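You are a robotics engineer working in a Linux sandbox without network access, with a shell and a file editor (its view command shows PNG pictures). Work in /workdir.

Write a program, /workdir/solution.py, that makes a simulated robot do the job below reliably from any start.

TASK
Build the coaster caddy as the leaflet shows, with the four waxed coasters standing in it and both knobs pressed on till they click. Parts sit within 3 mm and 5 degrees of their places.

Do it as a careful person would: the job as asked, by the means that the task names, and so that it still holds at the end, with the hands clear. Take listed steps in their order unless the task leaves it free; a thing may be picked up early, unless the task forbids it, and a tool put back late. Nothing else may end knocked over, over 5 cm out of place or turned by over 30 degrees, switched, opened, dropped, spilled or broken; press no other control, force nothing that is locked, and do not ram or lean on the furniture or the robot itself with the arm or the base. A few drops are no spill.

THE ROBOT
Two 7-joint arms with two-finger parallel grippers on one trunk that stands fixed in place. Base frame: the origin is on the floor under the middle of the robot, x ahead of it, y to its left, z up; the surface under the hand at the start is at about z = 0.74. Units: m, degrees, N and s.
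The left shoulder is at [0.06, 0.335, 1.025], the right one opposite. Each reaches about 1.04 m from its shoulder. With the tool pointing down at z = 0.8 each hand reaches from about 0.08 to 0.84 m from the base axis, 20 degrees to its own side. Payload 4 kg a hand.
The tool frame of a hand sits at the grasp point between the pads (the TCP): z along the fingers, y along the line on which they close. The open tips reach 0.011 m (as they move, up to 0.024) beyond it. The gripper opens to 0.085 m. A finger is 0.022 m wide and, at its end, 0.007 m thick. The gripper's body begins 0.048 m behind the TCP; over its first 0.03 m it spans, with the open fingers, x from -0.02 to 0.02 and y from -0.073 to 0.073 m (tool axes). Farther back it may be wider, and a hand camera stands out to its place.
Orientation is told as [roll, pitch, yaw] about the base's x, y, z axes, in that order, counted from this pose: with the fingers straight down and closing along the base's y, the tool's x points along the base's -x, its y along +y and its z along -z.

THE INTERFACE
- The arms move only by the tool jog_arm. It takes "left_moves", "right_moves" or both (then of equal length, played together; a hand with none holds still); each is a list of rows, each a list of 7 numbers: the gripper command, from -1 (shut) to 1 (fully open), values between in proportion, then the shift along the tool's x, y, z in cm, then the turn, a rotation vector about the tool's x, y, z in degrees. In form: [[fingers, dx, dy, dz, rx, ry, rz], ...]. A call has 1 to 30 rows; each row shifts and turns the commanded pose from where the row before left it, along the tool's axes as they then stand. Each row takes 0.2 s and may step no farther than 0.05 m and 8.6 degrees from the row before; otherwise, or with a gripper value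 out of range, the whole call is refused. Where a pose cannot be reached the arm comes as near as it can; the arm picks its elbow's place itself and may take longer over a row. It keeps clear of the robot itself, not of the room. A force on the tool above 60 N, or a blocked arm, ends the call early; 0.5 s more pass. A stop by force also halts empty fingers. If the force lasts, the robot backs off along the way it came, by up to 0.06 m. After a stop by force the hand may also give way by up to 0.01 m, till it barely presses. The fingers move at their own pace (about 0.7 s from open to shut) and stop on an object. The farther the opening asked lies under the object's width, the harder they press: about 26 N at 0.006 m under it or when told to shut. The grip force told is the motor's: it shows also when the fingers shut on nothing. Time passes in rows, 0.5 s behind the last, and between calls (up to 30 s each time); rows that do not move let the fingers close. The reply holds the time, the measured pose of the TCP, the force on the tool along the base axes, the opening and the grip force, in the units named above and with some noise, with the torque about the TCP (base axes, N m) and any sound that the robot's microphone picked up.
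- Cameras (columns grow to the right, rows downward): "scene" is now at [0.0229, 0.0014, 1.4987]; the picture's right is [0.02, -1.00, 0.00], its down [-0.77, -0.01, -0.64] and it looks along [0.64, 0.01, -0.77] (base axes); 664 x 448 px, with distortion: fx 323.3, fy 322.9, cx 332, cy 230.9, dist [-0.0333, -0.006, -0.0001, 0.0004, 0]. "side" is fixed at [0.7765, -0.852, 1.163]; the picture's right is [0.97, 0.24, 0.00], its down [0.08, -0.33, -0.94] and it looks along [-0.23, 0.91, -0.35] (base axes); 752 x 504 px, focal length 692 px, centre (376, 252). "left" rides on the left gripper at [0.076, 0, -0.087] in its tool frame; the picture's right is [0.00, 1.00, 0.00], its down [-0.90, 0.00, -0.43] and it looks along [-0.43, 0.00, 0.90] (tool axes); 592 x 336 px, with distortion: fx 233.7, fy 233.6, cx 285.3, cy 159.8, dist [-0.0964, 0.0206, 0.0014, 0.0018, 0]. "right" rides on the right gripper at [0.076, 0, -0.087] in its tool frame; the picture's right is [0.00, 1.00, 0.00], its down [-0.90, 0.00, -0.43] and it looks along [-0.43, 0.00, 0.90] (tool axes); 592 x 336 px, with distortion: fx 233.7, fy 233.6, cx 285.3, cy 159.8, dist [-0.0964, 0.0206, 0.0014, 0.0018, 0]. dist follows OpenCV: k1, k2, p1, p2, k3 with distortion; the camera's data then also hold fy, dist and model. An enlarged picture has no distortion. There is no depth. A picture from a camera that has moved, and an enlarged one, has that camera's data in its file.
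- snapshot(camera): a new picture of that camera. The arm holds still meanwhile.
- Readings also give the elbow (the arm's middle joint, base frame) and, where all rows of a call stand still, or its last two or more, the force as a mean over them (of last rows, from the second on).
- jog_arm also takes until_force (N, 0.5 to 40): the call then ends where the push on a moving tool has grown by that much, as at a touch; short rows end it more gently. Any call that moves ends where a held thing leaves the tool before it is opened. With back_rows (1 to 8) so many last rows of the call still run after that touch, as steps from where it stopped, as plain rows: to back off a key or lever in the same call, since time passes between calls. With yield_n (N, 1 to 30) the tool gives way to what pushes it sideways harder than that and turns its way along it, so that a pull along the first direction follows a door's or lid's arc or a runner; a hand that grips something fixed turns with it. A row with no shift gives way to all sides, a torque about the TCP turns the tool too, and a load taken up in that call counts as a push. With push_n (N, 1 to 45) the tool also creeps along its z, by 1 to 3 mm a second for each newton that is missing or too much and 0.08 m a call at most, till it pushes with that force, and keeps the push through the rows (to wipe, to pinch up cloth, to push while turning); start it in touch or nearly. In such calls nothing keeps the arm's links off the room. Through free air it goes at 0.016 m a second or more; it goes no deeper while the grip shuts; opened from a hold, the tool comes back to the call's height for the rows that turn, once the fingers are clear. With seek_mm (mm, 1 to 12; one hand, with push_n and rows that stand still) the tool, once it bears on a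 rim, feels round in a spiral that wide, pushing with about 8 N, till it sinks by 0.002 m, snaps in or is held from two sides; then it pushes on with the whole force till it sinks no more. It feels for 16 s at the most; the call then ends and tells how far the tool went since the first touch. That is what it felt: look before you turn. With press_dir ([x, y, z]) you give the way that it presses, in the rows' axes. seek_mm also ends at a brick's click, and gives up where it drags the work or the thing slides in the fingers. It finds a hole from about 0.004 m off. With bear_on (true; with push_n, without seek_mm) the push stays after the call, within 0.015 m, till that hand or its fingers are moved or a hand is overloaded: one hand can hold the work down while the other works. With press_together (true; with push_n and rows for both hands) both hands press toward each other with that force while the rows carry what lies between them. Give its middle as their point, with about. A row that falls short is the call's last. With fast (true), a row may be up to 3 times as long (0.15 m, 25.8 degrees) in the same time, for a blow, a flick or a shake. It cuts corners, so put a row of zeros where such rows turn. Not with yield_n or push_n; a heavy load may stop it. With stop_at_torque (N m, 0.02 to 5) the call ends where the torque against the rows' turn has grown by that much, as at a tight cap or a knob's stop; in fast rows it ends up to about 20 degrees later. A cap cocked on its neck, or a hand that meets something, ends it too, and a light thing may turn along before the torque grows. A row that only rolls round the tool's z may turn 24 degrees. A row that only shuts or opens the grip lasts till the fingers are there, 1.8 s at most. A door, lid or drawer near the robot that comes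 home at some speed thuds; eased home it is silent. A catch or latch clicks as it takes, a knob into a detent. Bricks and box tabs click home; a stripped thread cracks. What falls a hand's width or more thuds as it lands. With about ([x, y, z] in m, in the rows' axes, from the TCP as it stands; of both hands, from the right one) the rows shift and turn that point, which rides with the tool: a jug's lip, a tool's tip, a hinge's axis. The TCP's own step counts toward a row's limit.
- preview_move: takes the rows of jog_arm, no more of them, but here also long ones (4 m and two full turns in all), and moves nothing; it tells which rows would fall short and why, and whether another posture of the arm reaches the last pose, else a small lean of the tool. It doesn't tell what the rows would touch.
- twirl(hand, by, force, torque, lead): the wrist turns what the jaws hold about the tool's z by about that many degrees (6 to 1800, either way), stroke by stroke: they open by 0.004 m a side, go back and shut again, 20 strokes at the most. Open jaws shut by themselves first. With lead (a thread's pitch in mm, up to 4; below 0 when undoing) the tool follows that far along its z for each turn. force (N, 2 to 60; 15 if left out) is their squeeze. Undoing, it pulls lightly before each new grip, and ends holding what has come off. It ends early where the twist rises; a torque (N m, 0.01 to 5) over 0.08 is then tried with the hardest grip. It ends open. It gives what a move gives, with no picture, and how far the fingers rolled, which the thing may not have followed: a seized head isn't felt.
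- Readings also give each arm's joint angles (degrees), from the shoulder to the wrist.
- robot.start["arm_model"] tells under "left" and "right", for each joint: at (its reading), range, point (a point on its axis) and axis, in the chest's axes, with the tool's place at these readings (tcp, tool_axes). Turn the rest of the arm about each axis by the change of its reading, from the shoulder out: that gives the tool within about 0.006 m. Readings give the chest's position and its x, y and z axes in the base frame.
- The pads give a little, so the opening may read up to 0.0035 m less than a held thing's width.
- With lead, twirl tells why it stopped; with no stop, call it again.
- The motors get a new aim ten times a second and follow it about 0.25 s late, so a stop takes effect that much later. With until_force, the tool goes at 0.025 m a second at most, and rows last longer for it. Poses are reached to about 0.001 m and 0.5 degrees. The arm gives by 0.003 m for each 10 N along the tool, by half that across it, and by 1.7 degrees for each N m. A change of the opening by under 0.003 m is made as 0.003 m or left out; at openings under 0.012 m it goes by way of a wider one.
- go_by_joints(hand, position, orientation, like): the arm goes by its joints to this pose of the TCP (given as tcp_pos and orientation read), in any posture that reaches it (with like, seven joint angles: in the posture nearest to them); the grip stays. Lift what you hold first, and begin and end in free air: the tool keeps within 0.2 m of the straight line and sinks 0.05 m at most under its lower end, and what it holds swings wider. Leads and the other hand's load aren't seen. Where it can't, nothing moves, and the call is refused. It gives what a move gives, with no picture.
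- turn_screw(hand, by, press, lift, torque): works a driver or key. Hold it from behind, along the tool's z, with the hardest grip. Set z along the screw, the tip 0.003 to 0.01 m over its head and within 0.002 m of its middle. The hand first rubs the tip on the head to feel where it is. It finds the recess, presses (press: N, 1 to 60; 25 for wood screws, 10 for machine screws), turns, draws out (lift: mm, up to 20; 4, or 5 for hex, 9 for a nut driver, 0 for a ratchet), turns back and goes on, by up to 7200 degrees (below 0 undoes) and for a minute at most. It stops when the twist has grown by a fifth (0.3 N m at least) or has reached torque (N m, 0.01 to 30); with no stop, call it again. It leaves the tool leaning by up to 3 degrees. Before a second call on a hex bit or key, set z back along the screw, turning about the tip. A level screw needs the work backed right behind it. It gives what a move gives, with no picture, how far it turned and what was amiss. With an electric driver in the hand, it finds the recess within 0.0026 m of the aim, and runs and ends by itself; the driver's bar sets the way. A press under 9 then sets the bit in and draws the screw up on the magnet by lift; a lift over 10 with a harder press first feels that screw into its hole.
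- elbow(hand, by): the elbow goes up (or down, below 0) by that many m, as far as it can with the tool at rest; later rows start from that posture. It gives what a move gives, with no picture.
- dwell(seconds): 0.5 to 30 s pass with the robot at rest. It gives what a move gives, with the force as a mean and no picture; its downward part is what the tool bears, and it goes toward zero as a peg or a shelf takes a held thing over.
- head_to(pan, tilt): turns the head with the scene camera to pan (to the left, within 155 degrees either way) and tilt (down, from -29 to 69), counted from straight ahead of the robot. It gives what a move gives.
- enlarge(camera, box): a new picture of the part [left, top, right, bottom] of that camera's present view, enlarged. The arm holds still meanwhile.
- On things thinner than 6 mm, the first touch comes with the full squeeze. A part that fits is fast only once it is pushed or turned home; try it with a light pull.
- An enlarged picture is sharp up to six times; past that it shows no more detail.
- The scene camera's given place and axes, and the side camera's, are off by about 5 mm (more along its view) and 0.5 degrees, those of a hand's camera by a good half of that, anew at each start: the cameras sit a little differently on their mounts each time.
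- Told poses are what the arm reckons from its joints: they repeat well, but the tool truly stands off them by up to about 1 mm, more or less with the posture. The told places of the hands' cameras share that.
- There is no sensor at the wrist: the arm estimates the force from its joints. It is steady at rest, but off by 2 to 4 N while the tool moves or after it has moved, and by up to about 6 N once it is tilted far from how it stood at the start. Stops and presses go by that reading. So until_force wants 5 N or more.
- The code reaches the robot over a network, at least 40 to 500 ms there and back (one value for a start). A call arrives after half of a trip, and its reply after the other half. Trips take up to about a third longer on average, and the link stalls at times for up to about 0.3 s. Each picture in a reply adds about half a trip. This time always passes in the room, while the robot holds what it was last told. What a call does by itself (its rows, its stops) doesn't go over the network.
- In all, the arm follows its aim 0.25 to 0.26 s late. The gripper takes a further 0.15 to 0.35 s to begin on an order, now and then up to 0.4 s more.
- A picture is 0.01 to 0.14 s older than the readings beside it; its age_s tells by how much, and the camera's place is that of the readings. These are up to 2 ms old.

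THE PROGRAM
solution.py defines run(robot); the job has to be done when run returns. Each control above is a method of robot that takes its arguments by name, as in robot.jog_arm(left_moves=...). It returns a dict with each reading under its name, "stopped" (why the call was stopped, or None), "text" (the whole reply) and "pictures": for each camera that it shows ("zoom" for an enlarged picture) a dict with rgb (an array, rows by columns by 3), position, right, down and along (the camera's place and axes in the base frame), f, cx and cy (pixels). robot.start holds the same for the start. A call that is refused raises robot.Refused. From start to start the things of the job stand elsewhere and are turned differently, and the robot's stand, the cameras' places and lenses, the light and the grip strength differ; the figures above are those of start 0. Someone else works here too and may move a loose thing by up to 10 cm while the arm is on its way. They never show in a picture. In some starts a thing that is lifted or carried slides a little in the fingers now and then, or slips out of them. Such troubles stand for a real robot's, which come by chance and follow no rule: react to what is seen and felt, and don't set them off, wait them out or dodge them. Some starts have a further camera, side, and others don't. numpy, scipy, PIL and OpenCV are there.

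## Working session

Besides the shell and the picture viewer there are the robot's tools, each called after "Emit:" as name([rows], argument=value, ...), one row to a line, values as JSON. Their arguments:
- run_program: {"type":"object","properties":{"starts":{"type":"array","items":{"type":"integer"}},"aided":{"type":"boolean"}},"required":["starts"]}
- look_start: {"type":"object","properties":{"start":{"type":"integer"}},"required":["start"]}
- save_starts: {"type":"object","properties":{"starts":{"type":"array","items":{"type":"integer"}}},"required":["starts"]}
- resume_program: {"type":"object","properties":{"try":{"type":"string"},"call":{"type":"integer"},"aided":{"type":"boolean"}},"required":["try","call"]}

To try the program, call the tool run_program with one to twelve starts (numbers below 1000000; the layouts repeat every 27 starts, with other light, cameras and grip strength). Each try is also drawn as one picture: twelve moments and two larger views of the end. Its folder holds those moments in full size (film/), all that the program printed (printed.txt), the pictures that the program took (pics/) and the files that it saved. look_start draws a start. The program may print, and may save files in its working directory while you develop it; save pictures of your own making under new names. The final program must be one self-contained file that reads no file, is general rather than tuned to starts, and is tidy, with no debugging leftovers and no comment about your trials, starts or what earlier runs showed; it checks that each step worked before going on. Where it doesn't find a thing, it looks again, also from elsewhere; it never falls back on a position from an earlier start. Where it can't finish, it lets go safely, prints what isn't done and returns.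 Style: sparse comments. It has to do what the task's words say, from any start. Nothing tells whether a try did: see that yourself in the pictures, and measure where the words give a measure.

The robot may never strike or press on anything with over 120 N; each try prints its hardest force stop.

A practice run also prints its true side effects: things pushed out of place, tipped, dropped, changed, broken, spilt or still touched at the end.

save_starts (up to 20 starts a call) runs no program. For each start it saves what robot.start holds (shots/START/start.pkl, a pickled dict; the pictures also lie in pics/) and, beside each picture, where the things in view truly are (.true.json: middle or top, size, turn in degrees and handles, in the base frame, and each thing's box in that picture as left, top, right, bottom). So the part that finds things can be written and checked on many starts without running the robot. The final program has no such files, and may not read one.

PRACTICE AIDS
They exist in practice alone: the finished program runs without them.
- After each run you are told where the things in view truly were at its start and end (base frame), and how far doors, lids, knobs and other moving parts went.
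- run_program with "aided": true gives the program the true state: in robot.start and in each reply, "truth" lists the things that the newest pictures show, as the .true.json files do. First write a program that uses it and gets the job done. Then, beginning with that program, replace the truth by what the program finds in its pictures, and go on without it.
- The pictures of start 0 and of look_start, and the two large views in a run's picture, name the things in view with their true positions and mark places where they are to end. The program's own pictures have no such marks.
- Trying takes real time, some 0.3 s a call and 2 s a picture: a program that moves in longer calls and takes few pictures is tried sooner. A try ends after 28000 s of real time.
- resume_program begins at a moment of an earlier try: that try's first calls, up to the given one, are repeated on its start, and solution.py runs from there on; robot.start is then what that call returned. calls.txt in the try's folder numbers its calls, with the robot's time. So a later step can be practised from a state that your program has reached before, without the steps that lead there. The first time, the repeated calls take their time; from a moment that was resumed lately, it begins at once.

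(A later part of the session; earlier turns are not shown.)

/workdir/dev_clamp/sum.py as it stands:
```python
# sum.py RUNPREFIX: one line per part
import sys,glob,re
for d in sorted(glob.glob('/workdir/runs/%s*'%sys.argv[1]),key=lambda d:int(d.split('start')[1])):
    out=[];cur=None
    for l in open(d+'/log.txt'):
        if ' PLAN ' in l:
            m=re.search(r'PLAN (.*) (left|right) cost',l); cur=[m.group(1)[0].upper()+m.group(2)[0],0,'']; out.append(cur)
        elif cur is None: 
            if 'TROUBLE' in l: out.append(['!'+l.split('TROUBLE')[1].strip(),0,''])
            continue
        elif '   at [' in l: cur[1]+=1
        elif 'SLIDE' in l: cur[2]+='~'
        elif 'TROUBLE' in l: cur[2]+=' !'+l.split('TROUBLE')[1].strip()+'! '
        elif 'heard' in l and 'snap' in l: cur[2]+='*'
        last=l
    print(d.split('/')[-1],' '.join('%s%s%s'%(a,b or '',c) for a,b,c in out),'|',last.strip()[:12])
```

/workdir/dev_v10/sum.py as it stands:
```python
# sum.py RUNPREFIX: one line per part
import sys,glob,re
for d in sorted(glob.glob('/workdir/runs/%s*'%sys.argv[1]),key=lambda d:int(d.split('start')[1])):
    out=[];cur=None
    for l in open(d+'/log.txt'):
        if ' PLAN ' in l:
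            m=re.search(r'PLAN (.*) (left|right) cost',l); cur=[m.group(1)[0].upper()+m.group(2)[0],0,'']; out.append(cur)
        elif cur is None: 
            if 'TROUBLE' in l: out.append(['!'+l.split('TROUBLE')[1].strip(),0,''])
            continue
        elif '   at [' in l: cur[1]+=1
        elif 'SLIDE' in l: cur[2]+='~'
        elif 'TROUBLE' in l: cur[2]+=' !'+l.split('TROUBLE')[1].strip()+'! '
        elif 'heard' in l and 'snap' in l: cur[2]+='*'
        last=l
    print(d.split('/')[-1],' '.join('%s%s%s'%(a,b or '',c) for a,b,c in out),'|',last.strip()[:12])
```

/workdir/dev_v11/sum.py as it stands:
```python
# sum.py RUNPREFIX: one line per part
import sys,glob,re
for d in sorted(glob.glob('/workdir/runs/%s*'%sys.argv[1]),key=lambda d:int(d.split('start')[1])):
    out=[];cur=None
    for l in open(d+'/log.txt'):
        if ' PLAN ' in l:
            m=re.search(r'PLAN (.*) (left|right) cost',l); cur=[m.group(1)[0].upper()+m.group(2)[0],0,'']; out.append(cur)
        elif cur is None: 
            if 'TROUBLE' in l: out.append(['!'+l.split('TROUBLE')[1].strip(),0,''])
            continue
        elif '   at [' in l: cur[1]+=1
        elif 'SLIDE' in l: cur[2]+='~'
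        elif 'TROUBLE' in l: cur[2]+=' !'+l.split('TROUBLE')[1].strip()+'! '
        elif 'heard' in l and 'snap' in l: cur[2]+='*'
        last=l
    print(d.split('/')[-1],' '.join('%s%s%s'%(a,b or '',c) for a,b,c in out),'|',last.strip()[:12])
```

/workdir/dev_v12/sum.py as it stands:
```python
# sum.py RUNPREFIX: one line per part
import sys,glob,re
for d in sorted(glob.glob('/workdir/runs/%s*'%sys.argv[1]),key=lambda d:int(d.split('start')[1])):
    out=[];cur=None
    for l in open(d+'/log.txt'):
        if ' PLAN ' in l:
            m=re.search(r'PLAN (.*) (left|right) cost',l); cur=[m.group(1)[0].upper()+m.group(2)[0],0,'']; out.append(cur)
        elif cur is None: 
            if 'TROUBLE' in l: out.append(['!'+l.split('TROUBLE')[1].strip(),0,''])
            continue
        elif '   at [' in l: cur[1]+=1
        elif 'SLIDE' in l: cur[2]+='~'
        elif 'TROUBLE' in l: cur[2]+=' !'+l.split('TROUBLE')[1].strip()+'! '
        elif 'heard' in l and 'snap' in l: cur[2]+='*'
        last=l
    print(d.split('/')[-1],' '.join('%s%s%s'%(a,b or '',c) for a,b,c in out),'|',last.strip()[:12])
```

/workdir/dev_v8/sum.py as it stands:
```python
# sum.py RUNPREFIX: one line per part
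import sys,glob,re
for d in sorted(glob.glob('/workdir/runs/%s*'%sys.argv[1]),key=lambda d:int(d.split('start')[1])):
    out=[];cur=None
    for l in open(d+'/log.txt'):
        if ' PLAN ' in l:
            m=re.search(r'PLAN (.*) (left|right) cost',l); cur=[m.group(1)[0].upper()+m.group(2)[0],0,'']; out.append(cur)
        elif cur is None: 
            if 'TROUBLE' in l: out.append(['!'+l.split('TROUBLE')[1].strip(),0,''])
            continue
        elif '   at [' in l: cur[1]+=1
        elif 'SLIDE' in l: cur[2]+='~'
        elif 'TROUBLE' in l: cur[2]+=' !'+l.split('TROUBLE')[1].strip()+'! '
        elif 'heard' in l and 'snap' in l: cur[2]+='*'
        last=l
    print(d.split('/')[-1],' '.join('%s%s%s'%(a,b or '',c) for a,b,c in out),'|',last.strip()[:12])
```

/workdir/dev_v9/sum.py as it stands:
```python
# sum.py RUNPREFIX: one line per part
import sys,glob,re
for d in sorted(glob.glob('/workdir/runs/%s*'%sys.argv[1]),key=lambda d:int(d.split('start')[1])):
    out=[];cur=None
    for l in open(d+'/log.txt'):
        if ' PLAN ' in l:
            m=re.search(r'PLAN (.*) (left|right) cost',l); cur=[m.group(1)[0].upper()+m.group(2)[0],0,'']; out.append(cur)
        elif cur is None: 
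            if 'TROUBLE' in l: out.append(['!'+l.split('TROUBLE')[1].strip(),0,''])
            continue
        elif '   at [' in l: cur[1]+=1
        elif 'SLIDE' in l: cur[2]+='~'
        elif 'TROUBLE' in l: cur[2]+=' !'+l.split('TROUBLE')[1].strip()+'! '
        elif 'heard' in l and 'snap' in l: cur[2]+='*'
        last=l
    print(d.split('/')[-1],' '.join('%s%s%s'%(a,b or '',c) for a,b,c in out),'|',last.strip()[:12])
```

```bash
cd /workdir && python3 dev/sum.py 070 | cut -c1-700; grep -n "PLAN\|TROUBLE\|LOCATED\|STATE" runs/070_start229/log.txt | cut -c1-250 | head -80
```

```text
070_start224 Er2 Er2 Rr2 Rr2 Cr4 !the coaster doesn't sit right!  Cr4 Cr~ !the coaster slid in the fingers!  Cr4 Cl4 Hl2 Kr2* Kr7* | 788 end
070_start225 Er~ !the end piece slid in the fingers!  Er2 !the end piece doesn't sit right!  Er2 Er2 Rr2 Rl Rl~ !the rail slid in the fingers!  Rl3 Cr4 Cr4 Cr4 Cr4 !the handle bar can't be reached!  Hl Hr2 Kr !the knob slipped out!  Kr2* Kl Kr2* | 1156 end
070_start226 Er2 Er2 Rr2 Rr2 Cr4 Cr5 Cr5 Cl5 Hl2 Kl4* Kr2* | 734 end
070_start227 Er2 Er2 Rr !the rail slipped out!  Rl2 Rr2 Cr4 Cr4 Cr4 Cl4 Hl2 Kl2* Kr2* | 820 end
070_start228 Er2 Er2 Rr2 Rr2 Cr4 Cr4 Cl5 Cr4 Hr2 Kr2* Kl2* | 708 end
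070_start229 Er69 !the end piece didn't go home!  Er2 Er~ !the end piece slid in the fingers!  Er2 Rr2 !the rail doesn't sit right!  Rr2 !the rail doesn't sit right!  Rl2 !the rail doesn't sit right!  Rr2 !the rail doesn't sit right!  Rr2 !the rail doesn't sit right!  Rl2 !the rail doesn't sit right!  Rr~ !the rail slid in the fingers!  Rr2 !the rail doesn't sit right!  Rr2 !the rail doesn't sit right!  Rr2 !the rail doesn't sit right!  Rl2 !the rail doesn't sit right!  Rl2 !the rail doesn't sit right!  Rl2 !the rail doesn't sit right!  Rr2 !the rail doesn't sit right!  Rl2 !the rail doesn't sit right!  Rl2 !the rail doesn't sit right!  | 2731 end
070_start230 Er2 Er2 Rr !the rail slipped out!  Rr2 Rr2 Cr4 Cr4 Cr~ !the coaster slid in the fingers!  Cr4 Cl4 Hl !the handle bar slipped out!  Hr2 Kr3* Kr !the fingers didn't close on the knob!  Kr2* | 965 end
070_start231 Er2 Er2 Rr2 Rr !the rail slipped out!  Rr Rr Rr2 Cr4 Cr4 Cr4 Cr4 Hl2 Kr2* Kr2* | 815 end
070_start232 Er2 Er2 Rr2 Rr2 Cr5 Cr4 Cr7 Cr4 Hr2 Kr2* Kr9* | 688 end
070_start233 Er2 Er2 Rr2 Rl2 Cl5 Cl4 !the coaster doesn't sit right!  Cl4 Cl4 Hl !the handle bar slipped out!  Hl2 Kr2* Kr2* | 773 end
070_start234 Er2 Er2 Rr2 Rr !the rail slipped out!  Rl2 Cl~ !the coaster slid in the fingers!  Cr4 Cr4 Cr4 Cr4 Hr2 Kr2* Kl2* | 938 end
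070_start235 Er5 El2 Rl2 Rr !the rail slipped out!  Rr2 Cl~ !the coaster slid in the fingers!  Cl~ !the coaster slid in the fingers!  Cl4 Cl4 Cr4 Cr7 !the coaster doesn't sit right!  Cr4 Hr2 Kr !the fingers didn't close on the knob!  Kr2* Kr2* | 1122 end
7:  21 STATE at call 5
9:  26 PLAN end piece Grip right cost 0.53 part (427.9 -276.1 760.0 | [ 0.   0.  -0.4]) grip (0.0 0.0 123.0 | [0. 0. 0.]) rock 0 seat (66.0 0.0 0.0 | [  0.   0. -90.]) 0
179: 269 TROUBLE the end piece didn't go home
185: 279 STATE at call 102
187: 280 PLAN end piece Grip right cost 0.25 part (438.3 5.4 753.5 | [ 0.   0.  -0.5]) grip (0.0 0.0 123.0 | [  0.   0. 180.]) rock 0 seat (66.0 0.0 0.0 | [  0.   0. -90.]) 0
227: 333 STATE at call 129
229: 335 PLAN end piece Grip right cost 0.30 part (435.6 -336.6 760.0 | [0.  0.  0.3]) grip (0.0 0.0 123.0 | [  0.   0. 180.]) rock 0 seat (-66.0 0.0 0.0 | [  0.   0. -90.]) 0
255: 357 TROUBLE the end piece slid in the fingers
261: 369 STATE at call 149
263: 371 PLAN end piece Grip right cost 0.35 part (374.6 -394.0 753.5 | [  0.    0.  -30.5]) grip (0.0 0.0 123.0 | [0. 0. 0.]) rock 0 seat (-66.0 0.0 0.0 | [  0.   0. -90.]) 0
292: 412 STATE at call 171
294: 420 PLAN rail Grip right cost 0.48 part (268.2 122.3 740.0 | [  0.    0.  115.5]) grip (0.0 0.0 29.0 | [  0.   0. 180.]) rock 0 seat (0.0 55.0 16.0 | [0. 0. 0.]) 0
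380: 519 TROUBLE the rail doesn't sit right
408: 570 LOCATED rail True loose [('(395.4 -127.7 769.4 | [-0.6  6.4 85.1])', array([ 395.4, -126.4,  780.3]))] fitted 2
410: 570 STATE at call 266
412: 576 PLAN rail Grip right cost 0.25 part (395.4 -127.7 769.4 | [-0.6  6.4 85.1]) grip (0.0 0.0 29.0 | [0. 0. 0.]) rock 0 seat (0.0 -55.0 16.0 | [  0.   0. 180.]) 0
504: 693 TROUBLE the rail doesn't sit right
537: 755 LOCATED rail True loose [('(394.3 -104.3 760.0 | [  0.    0.  -96.8])', array([ 394.3, -104.3,  771. ]))] fitted 2
539: 755 STATE at call 367
541: 768 PLAN rail Grip left cost 1.50 part (394.3 -104.3 760.0 | [  0.    0.  -96.8]) grip (0.0 0.0 29.0 | [  0.   0. 180.]) rock 0 seat (0.0 -55.0 16.0 | [0. 0. 0.]) 0
630: 866 TROUBLE the rail doesn't sit right
661: 918 LOCATED rail True loose [('(395.2 -100.1 760.0 | [  0.    0.  -97.1])', array([ 395.2, -100.1,  771. ]))] fitted 2
663: 918 STATE at call 467
665: 928 PLAN rail Grip right cost 1.42 part (395.2 -100.1 760.0 | [  0.    0.  -97.1]) grip (-25.0 0.0 29.0 | [0. 0. 0.]) rock 0 seat (0.0 -55.0 16.0 | [0. 0. 0.]) 0
753:1043 TROUBLE the rail doesn't sit right
780:1081 LOCATED rail True loose [('(393.0 -100.8 760.0 | [ 0.   0.  82.8])', array([ 393. , -100.8,  771. ]))] fitted 2
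782:1081 STATE at call 562
784:1089 PLAN rail Grip right cost 1.48 part (393.0 -100.8 760.0 | [ 0.   0.  82.8]) grip (25.0 -0.0 29.0 | [  0.   0. 180.]) rock 0 seat (0.0 -55.0 16.0 | [  0.   0. 180.]) 0
872:1215 TROUBLE the rail doesn't sit right
905:1263 LOCATED rail True loose [('(394.3 -101.2 760.0 | [  0.    0.  -97.3])', array([ 394.3, -101.2,  771. ]))] fitted 2
907:1263 STATE at call 663
909:1272 PLAN rail Grip left cost 1.78 part (394.3 -101.2 760.0 | [  0.    0.  -97.3]) grip (0.0 0.0 29.0 | [0. 0. 0.]) rock 0 seat (0.0 -55.0 16.0 | [0. 0. 0.]) 0
998:1362 TROUBLE the rail doesn't sit right
1029:1397 LOCATED rail True loose [('(396.7 -100.9 760.0 | [ 0.   0.  83.9])', array([ 396.7, -100.9,  771. ]))] fitted 2
1031:1397 STATE at call 763
1033:1403 PLAN rail Grip right cost 1.53 part (396.7 -100.9 760.0 | [ 0.   0.  83.9]) grip (-25.0 0.0 29.0 | [  0.   0. 180.]) rock 0 seat (0.0 -55.0 16.0 | [  0.   0. 180.]) 0
1059:1424 TROUBLE the rail slid in the fingers
1068:1447 STATE at call 789
1070:1450 PLAN rail Grip right cost 0.54 part (299.8 166.7 740.0 | [ 0.   0.  89.5]) grip (4.4 -0.0 30.1 | [  0. -12. 180.]) rock 0 seat (0.0 -55.0 16.0 | [  0.   0. 180.]) 0
1160:1531 TROUBLE the rail doesn't sit right
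1187:1565 LOCATED rail True loose [('(395.0 -99.5 760.0 | [  0.    0.  -97.7])', array([395. , -99.5, 771. ]))] fitted 2
1189:1565 STATE at call 884
1191:1573 PLAN rail Grip right cost 1.47 part (395.0 -99.5 760.0 | [  0.    0.  -97.7]) grip (25.0 0.0 29.0 | [0. 0. 0.]) rock 0 seat (0.0 -55.0 16.0 | [0. 0. 0.]) 0
1277:1685 TROUBLE the rail doesn't sit right
1306:1724 LOCATED rail True loose [('(395.0 -101.6 760.0 | [  0.    0.  -97.4])', array([ 395. , -101.6,  771. ]))] fitted 2
1308:1724 STATE at call 979
1310:1734 PLAN rail Grip right cost 1.57 part (395.0 -101.6 760.0 | [  0.    0.  -97.4]) grip (-4.4 0.0 30.1 | [  0. -12.   0.]) rock 0 seat (0.0 55.0 16.0 | [  0.   0. 180.]) 0
1397:1837 TROUBLE the rail doesn't sit right
1430:1891 LOCATED rail True loose [('(395.2 -102.0 760.0 | [  0.    0.  -97.4])', array([ 395.2, -102. ,  771. ]))] fitted 2
1432:1891 STATE at call 1079
1434:1901 PLAN rail Grip left cost 1.90 part (395.2 -102.0 760.0 | [  0.    0.  -97.4]) grip (-25.0 0.0 29.0 | [  0.   0. 180.]) rock 0 seat (0.0 -55.0 16.0 | [0. 0. 0.]) 0
1523:2006 TROUBLE the rail doesn't sit right
1560:2054 LOCATED rail True loose [('(396.2 -100.9 760.0 | [  0.    0.  -96.2])', array([ 396.2, -100.9,  771. ]))] fitted 2
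1562:2054 STATE at call 1185
1564:2062 PLAN rail Grip left cost 1.93 part (396.2 -100.9 760.0 | [  0.    0.  -96.2]) grip (25.0 -0.0 29.0 | [  0.   0. 180.]) rock 0 seat (0.0 -55.0 16.0 | [0. 0. 0.]) 0
1653:2150 TROUBLE the rail doesn't sit right
1690:2200 LOCATED rail True loose [('(398.6 -101.3 760.0 | [  0.   -0.  -95.7])', array([ 398.6, -101.3,  771. ]))] fitted 2
1692:2200 STATE at call 1291
1694:2208 PLAN rail Grip left cost 2.00 part (398.6 -101.3 760.0 | [  0.   -0.  -95.7]) grip (4.4 -0.0 30.1 | [  0. -12. 180.]) rock 0 seat (0.0 -55.0 16.0 | [0. 0. 0.]) 0
1783:2307 TROUBLE the rail doesn't sit right
1815:2347 LOCATED rail True loose [('(395.3 -100.0 760.0 | [  0.    0.  -96.7])', array([ 395.3, -100. ,  771. ]))] fitted 2
1817:2347 STATE at call 1391
1819:2356 PLAN rail Grip right cost 1.73 part (395.3 -100.0 760.0 | [  0.    0.  -96.7]) grip (0.0 0.0 29.0 | [0. 0. 0.]) rock 0 seat (0.0 55.0 16.0 | [  0.   0. 180.]) 0
1906:2445 TROUBLE the rail doesn't sit right
1940:2486 LOCATED rail True loose [('(394.6 -100.2 760.0 | [  0.    0.  -97.1])', array([ 394.6, -100.2,  771. ]))] fitted 2
1942:2486 STATE at call 1491
1944:2495 PLAN rail Grip left cost 2.20 part (394.6 -100.2 760.0 | [  0.    0.  -97.1]) grip (0.0 0.0 29.0 | [  0.   0. 180.]) rock 0 seat (0.0 -55.0 16.0 | [0. 0. 0.]) 0
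2033:2587 TROUBLE the rail doesn't sit right
2070:2631 LOCATED rail True loose [('(394.8 -87.7 760.0 | [  0.    0.  -98.7])', array([394.8, -87.7, 771. ]))] fitted 2
2072:2631 STATE at call 1597
2074:2638 PLAN rail Grip left cost 2.26 part (394.8 -87.7 760.0 | [  0.    0.  -98.7]) grip (25.0 0.0 29.0 | [0. 0. 0.]) rock 0 seat (0.0 -55.0 16.0 | [0. 0. 0.]) 0
2163:2725 TROUBLE the rail doesn't sit right
```

View /workdir/runs/070_start229/film.png

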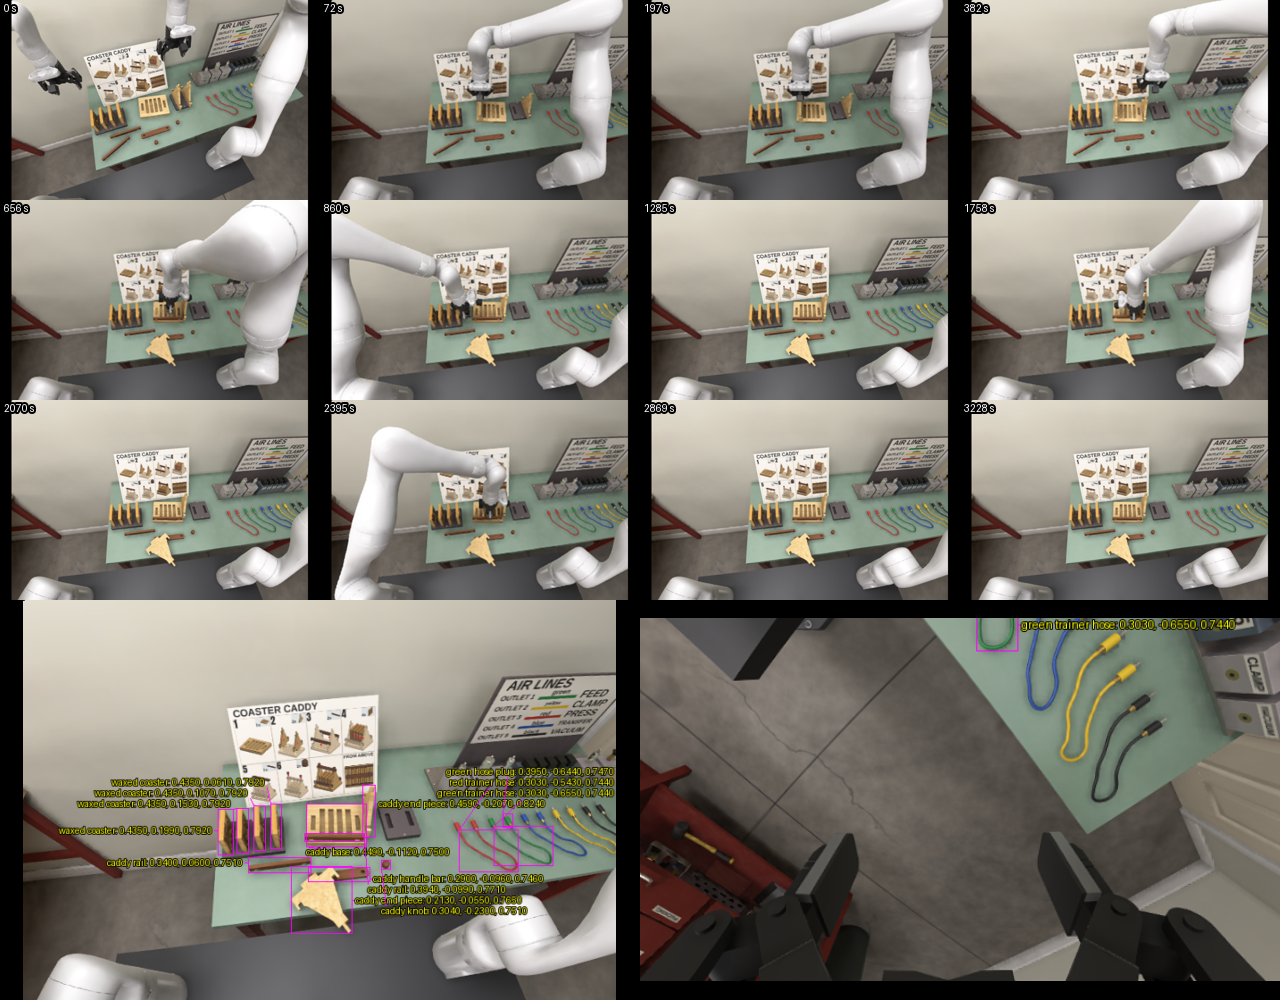

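```bash
cd /workdir && sed -n 1,62p runs/070_start229/log.txt | cut -c1-260
```

```text
   1 calibrate left 0.91 [0.48 2.63 5.36 0.04 0.06 0.07]
   1 calibrate right 0.9 [0.09 0.   6.09 0.04 0.06 0.09]
   4   #1 t6 l 22  [0.131, 0.7499, 1.081] [0.0, 0.2, 130.0] F [-1.0, 0.8, -1.6] w 0.0851 J [-69  16  16  82  -4  83 135]  
   8   #2 t11 r 20  [0.1289, -0.7505, 1.0795] [-0.2, 0.0, -130.1] F [1.2, -1.4, -1.1] w 0.0851 J [-102   19  -31   81   10   83  122]  
  10   #4 snapshot scene
  12   #5 enlarge scene
  21 STATE at call 5
  26   #6 preview every row is in reach
  26 PLAN end piece Grip right cost 0.53 part (427.9 -276.1 760.0 | [ 0.   0.  -0.4]) grip (0.0 0.0 123.0 | [0. 0. 0.]) rock 0 seat (66.0 0.0 0.0 | [  0.   0. -90.]) 0
  27   #7 preview every row is in reach
  27   #8 t20 r 1  [0.1297, -0.7499, 1.0794] [-0.2, -0.2, -129.9] F [1.2, -1.0, -0.8] w 0.0851 J [-102   18  -31   81   10   83  122]  
  31   #9 t24 r 19  [0.4277, -0.2751, 0.9649] [-0.1, 0.0, -0.3] F [0.8, -1.7, 0.6] w 0.0851 J [-38  27 -65 105  27  66 143]  
  33   #11 snapshot right
  34     fit check_holders sup 0.67 m 0.55 n 164 chg [ 1.02 -0.06  0.26 -0.03 -0.05 -1.02] (432.6 127.7 760.3 | [-0.  -0.   0.6])
  34     fit check_holders sup 0.84 m 0.67 n 359 chg [-0.21 -0.49  0.01  0.07  0.01  0.71] (435.4 -304.6 760.0 | [0.1 0.  0.7])
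  34     fit check_base sup 0.99 m 0.84 n 523 chg [ 0.68  1.18 -1.01  0.18 -0.13 -0.94] (448.7 -133.7 759.0 | [ 0.2 -0.1  0.7])
  34     fit check_part sup 0.93 m 0.80 n 104 chg [ 0.08 -0.35  0.04 -0.12  0.01 -0.04] (435.4 -273.0 760.0 | [-0.1  0.  -0. ])
  34     fit check_part sup 0.93 m 0.80 n 104 chg [ 0.08 -0.35  0.04 -0.12  0.01 -0.04] (435.4 -273.0 760.0 | [-0.1  0.  -0. ])
  35   #12 t28 r 4  [0.435, -0.273, 0.9649] [-0.1, -0.1, 0.0] F [-0.4, -1.9, 0.3] w 0.0278 J [-37  28 -65 104  28  66 143]  
  38   #13 t32 r 17 {'until_force': 10} [0.4356, -0.2727, 0.883] [-0.1, -0.1, 0.6] F [0.1, 0.1, -0.1] w 0.0278 J [-31  35 -58 112  36  54 136]  
  41   #14 t34 r 2  [0.4355, -0.2728, 0.883] [-0.1, -0.1, 0.5] F [-0.2, 0.2, 0.0] w 0.0118 J [-31  35 -58 112  36  54 136]  
  43   #16 snapshot right
  49   #17 t42 r 27  [0.4603, -0.069, 0.9142] [-0.1, -0.1, -9.5] F [0.3, -1.8, -2.1] w 0.0118 J [  3  40 -51  90  33  66 109]  
  50   #18 t42 r 1 {'until_force': 9} [0.4598, -0.0688, 0.9134] [-0.1, -0.1, -9.5] F [2.0, -1.9, -1.7] w 0.0118 J [  3  40 -51  91  33  66 109]  
  53   #20 snapshot right
  53     held [ 1 ] weight 7.61
  53     fit sight sup 0.75 m 0.41 n 99 chg [ 0.    0.36 -0.    0.28  0.   -0.02] (459.9 -68.4 913.5 | [-179.7    0.1  170.5])
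  53     fit check_base sup 0.98 m 0.80 n 441 chg [ 1.07  0.18 -0.49 -0.06 -0.17  0.05] (449.7 -133.5 759.5 | [-0.1 -0.2  0.1])
  56   #21 t46 r 8 {'until_force': 7} [0.4607, -0.0677, 0.8993] [0.0, -0.1, -9.4] F [0.0, -0.6, -0.7] w 0.0118 J [  4  41 -50  92  34  64 108]  
  56       at [-0.2   0.48] h 16.3
  58   #22 t49 r 17 {'until_force': 7} [0.461, -0.068, 0.8966] [0.0, -0.1, -9.4] F [-0.3, -0.8, 1.3] w 0.0118 J [  4  41 -50  92  34  63 108] STOP stopped in row 10 (right hand): F
  58       at [0.14 0.23] h 13.6
  62   #23 t52 r 20 {'until_force': 7} [0.4603, -0.0687, 0.8962] [-0.1, -0.1, -9.5] F [-0.1, -0.4, 0.8] w 0.0118 J [  4  41 -50  92  34  63 108] STOP stopped in row 10 (right hand): F
  62       at [-0.43 -0.79] h 13.2
  64   #24 t55 r 19 {'until_force': 7} [0.4604, -0.0671, 0.8966] [-0.1, -0.1, -9.5] F [0.0, -1.9, 0.6] w 0.0118 J [  4  41 -50  92  34  63 108] STOP stopped in row 10 (right hand): F
  64       at [-0.6  0.8] h 13.6
  68   #25 t58 r 21 {'until_force': 7} [0.4615, -0.0684, 0.8964] [-0.1, -0.1, -9.5] F [0.1, -1.5, 0.2] w 0.0118 J [  4  41 -50  92  34  63 108] STOP stopped in row 11 (right hand): F
  68       at [ 0.7 -0.3] h 13.4
  71   #26 t60 r 19 {'until_force': 7} [0.4618, -0.0674, 0.8965] [-0.1, -0.1, -9.5] F [-0.9, -0.9, 0.5] w 0.0118 J [  4  41 -50  92  34  63 108] STOP stopped in row 9 (right hand): F
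  71       at [0.83 0.74] h 13.5
  75   #27 t63 r 21 {'until_force': 7} [0.4595, -0.0672, 0.8964] [-0.1, -0.1, -9.5] F [0.3, -2.2, 1.0] w 0.0118 J [  4  41 -50  92  34  63 108] STOP stopped in row 11 (right hand): F
  75       at [-1.47  0.56] h 13.4
  78   #28 t66 r 20 {'until_force': 7} [0.4607, -0.0692, 0.8964] [-0.1, -0.1, -9.5] F [0.5, -0.7, 0.2] w 0.0118 J [  4  41 -50  92  34  63 108] STOP stopped in row 11 (right hand): F
  78       at [ 0.05 -1.22] h 13.4
  82   #29 t69 r 20 {'until_force': 7} [0.4609, -0.0669, 0.8965] [-0.1, -0.1, -9.4] F [0.5, -2.0, 0.9] w 0.0118 J [  4  41 -50  92  34  63 108] STOP stopped in row 10 (right hand): F
  82       at [-0.14  1.08] h 13.5
  86   #30 t72 r 21 {'until_force': 7} [0.4595, -0.068, 0.8965] [0.0, -0.1, -9.5] F [1.2, -0.5, 1.7] w 0.0118 J [  4  41 -50  92  34  63 108] STOP stopped in row 11 (right hand): F
  86       at [-1.34 -0.02] h 13.5
  89   #31 t75 r 21 {'until_force': 7} [0.4625, -0.0691, 0.8967] [0.0, -0.1, -9.5] F [-0.3, -0.6, 1.3] w 0.0118 J [  4  41 -50  92  34  63 109] STOP stopped in row 10 (right hand): F
  89       at [ 1.8  -0.61] h 13.7
  92   #32 t78 r 18 {'until_force': 7} [0.4613, -0.066, 0.8964] [0.2, -0.1, -9.4] F [0.0, -0.9, 0.7] w 0.0118 J [  4  41 -50  92  34  63 108] STOP stopped in row 11 (right hand): F
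  92       at [0.11 2.68] h 13.4
  96   #33 t81 r 21 {'until_force': 7} [0.4588, -0.0694, 0.8964] [-0.2, -0.1, -9.4] F [1.5, -0.6, -0.4] w 0.0118 J [  4  41 -50  92  34  63 108] STOP stopped in row 12 (right hand): F
  96       at [-1.79 -1.94] h 13.4
  98   #34 t83 r 20 {'until_force': 7} [0.4615, -0.0697, 0.8965] [-0.2, -0.1, -9.5] F [-1.0, -1.9, -0.1] w 0.0118 J [  4  41 -49  92  34  63 108] STOP stopped in row 10 (right hand): F
  98       at [ 0.92 -1.79] h 13.5
 101   #35 t86 r 21 {'until_force': 7} [0.4627, -0.0665, 0.8963] [0.2, -0.1, -9.5] F [0.3, -1.2, -0.6] w 0.0118 J [  4  41 -49  92  34  63 108] STOP stopped in row 11 (right hand): F
 101       at [1.57 2.42] h 13.3
 103   #36 t89 r 19 {'until_force': 7} [0.4624, -0.0679, 0.8964] [0.2, -0.1, -9.5] F [0.9, -1.1, 0.7] w 0.0118 J [  4  41 -50  92  34  63 109] STOP stopped in row 9 (right hand): F
 103       at [1.51 0.99] h 13.4
 107   #37 t92 r 20 {'until_force': 7} [0.4592, -0.0689, 0.8964] [0.2, -0.1, -9.4] F [2.0, -1.6, 0.3] w 0.0118 J [  3  41 -50  92  34  63 108] STOP stopped in row 11 (right hand): F
 107       at [-1.48 -0.53] h 13.4
```

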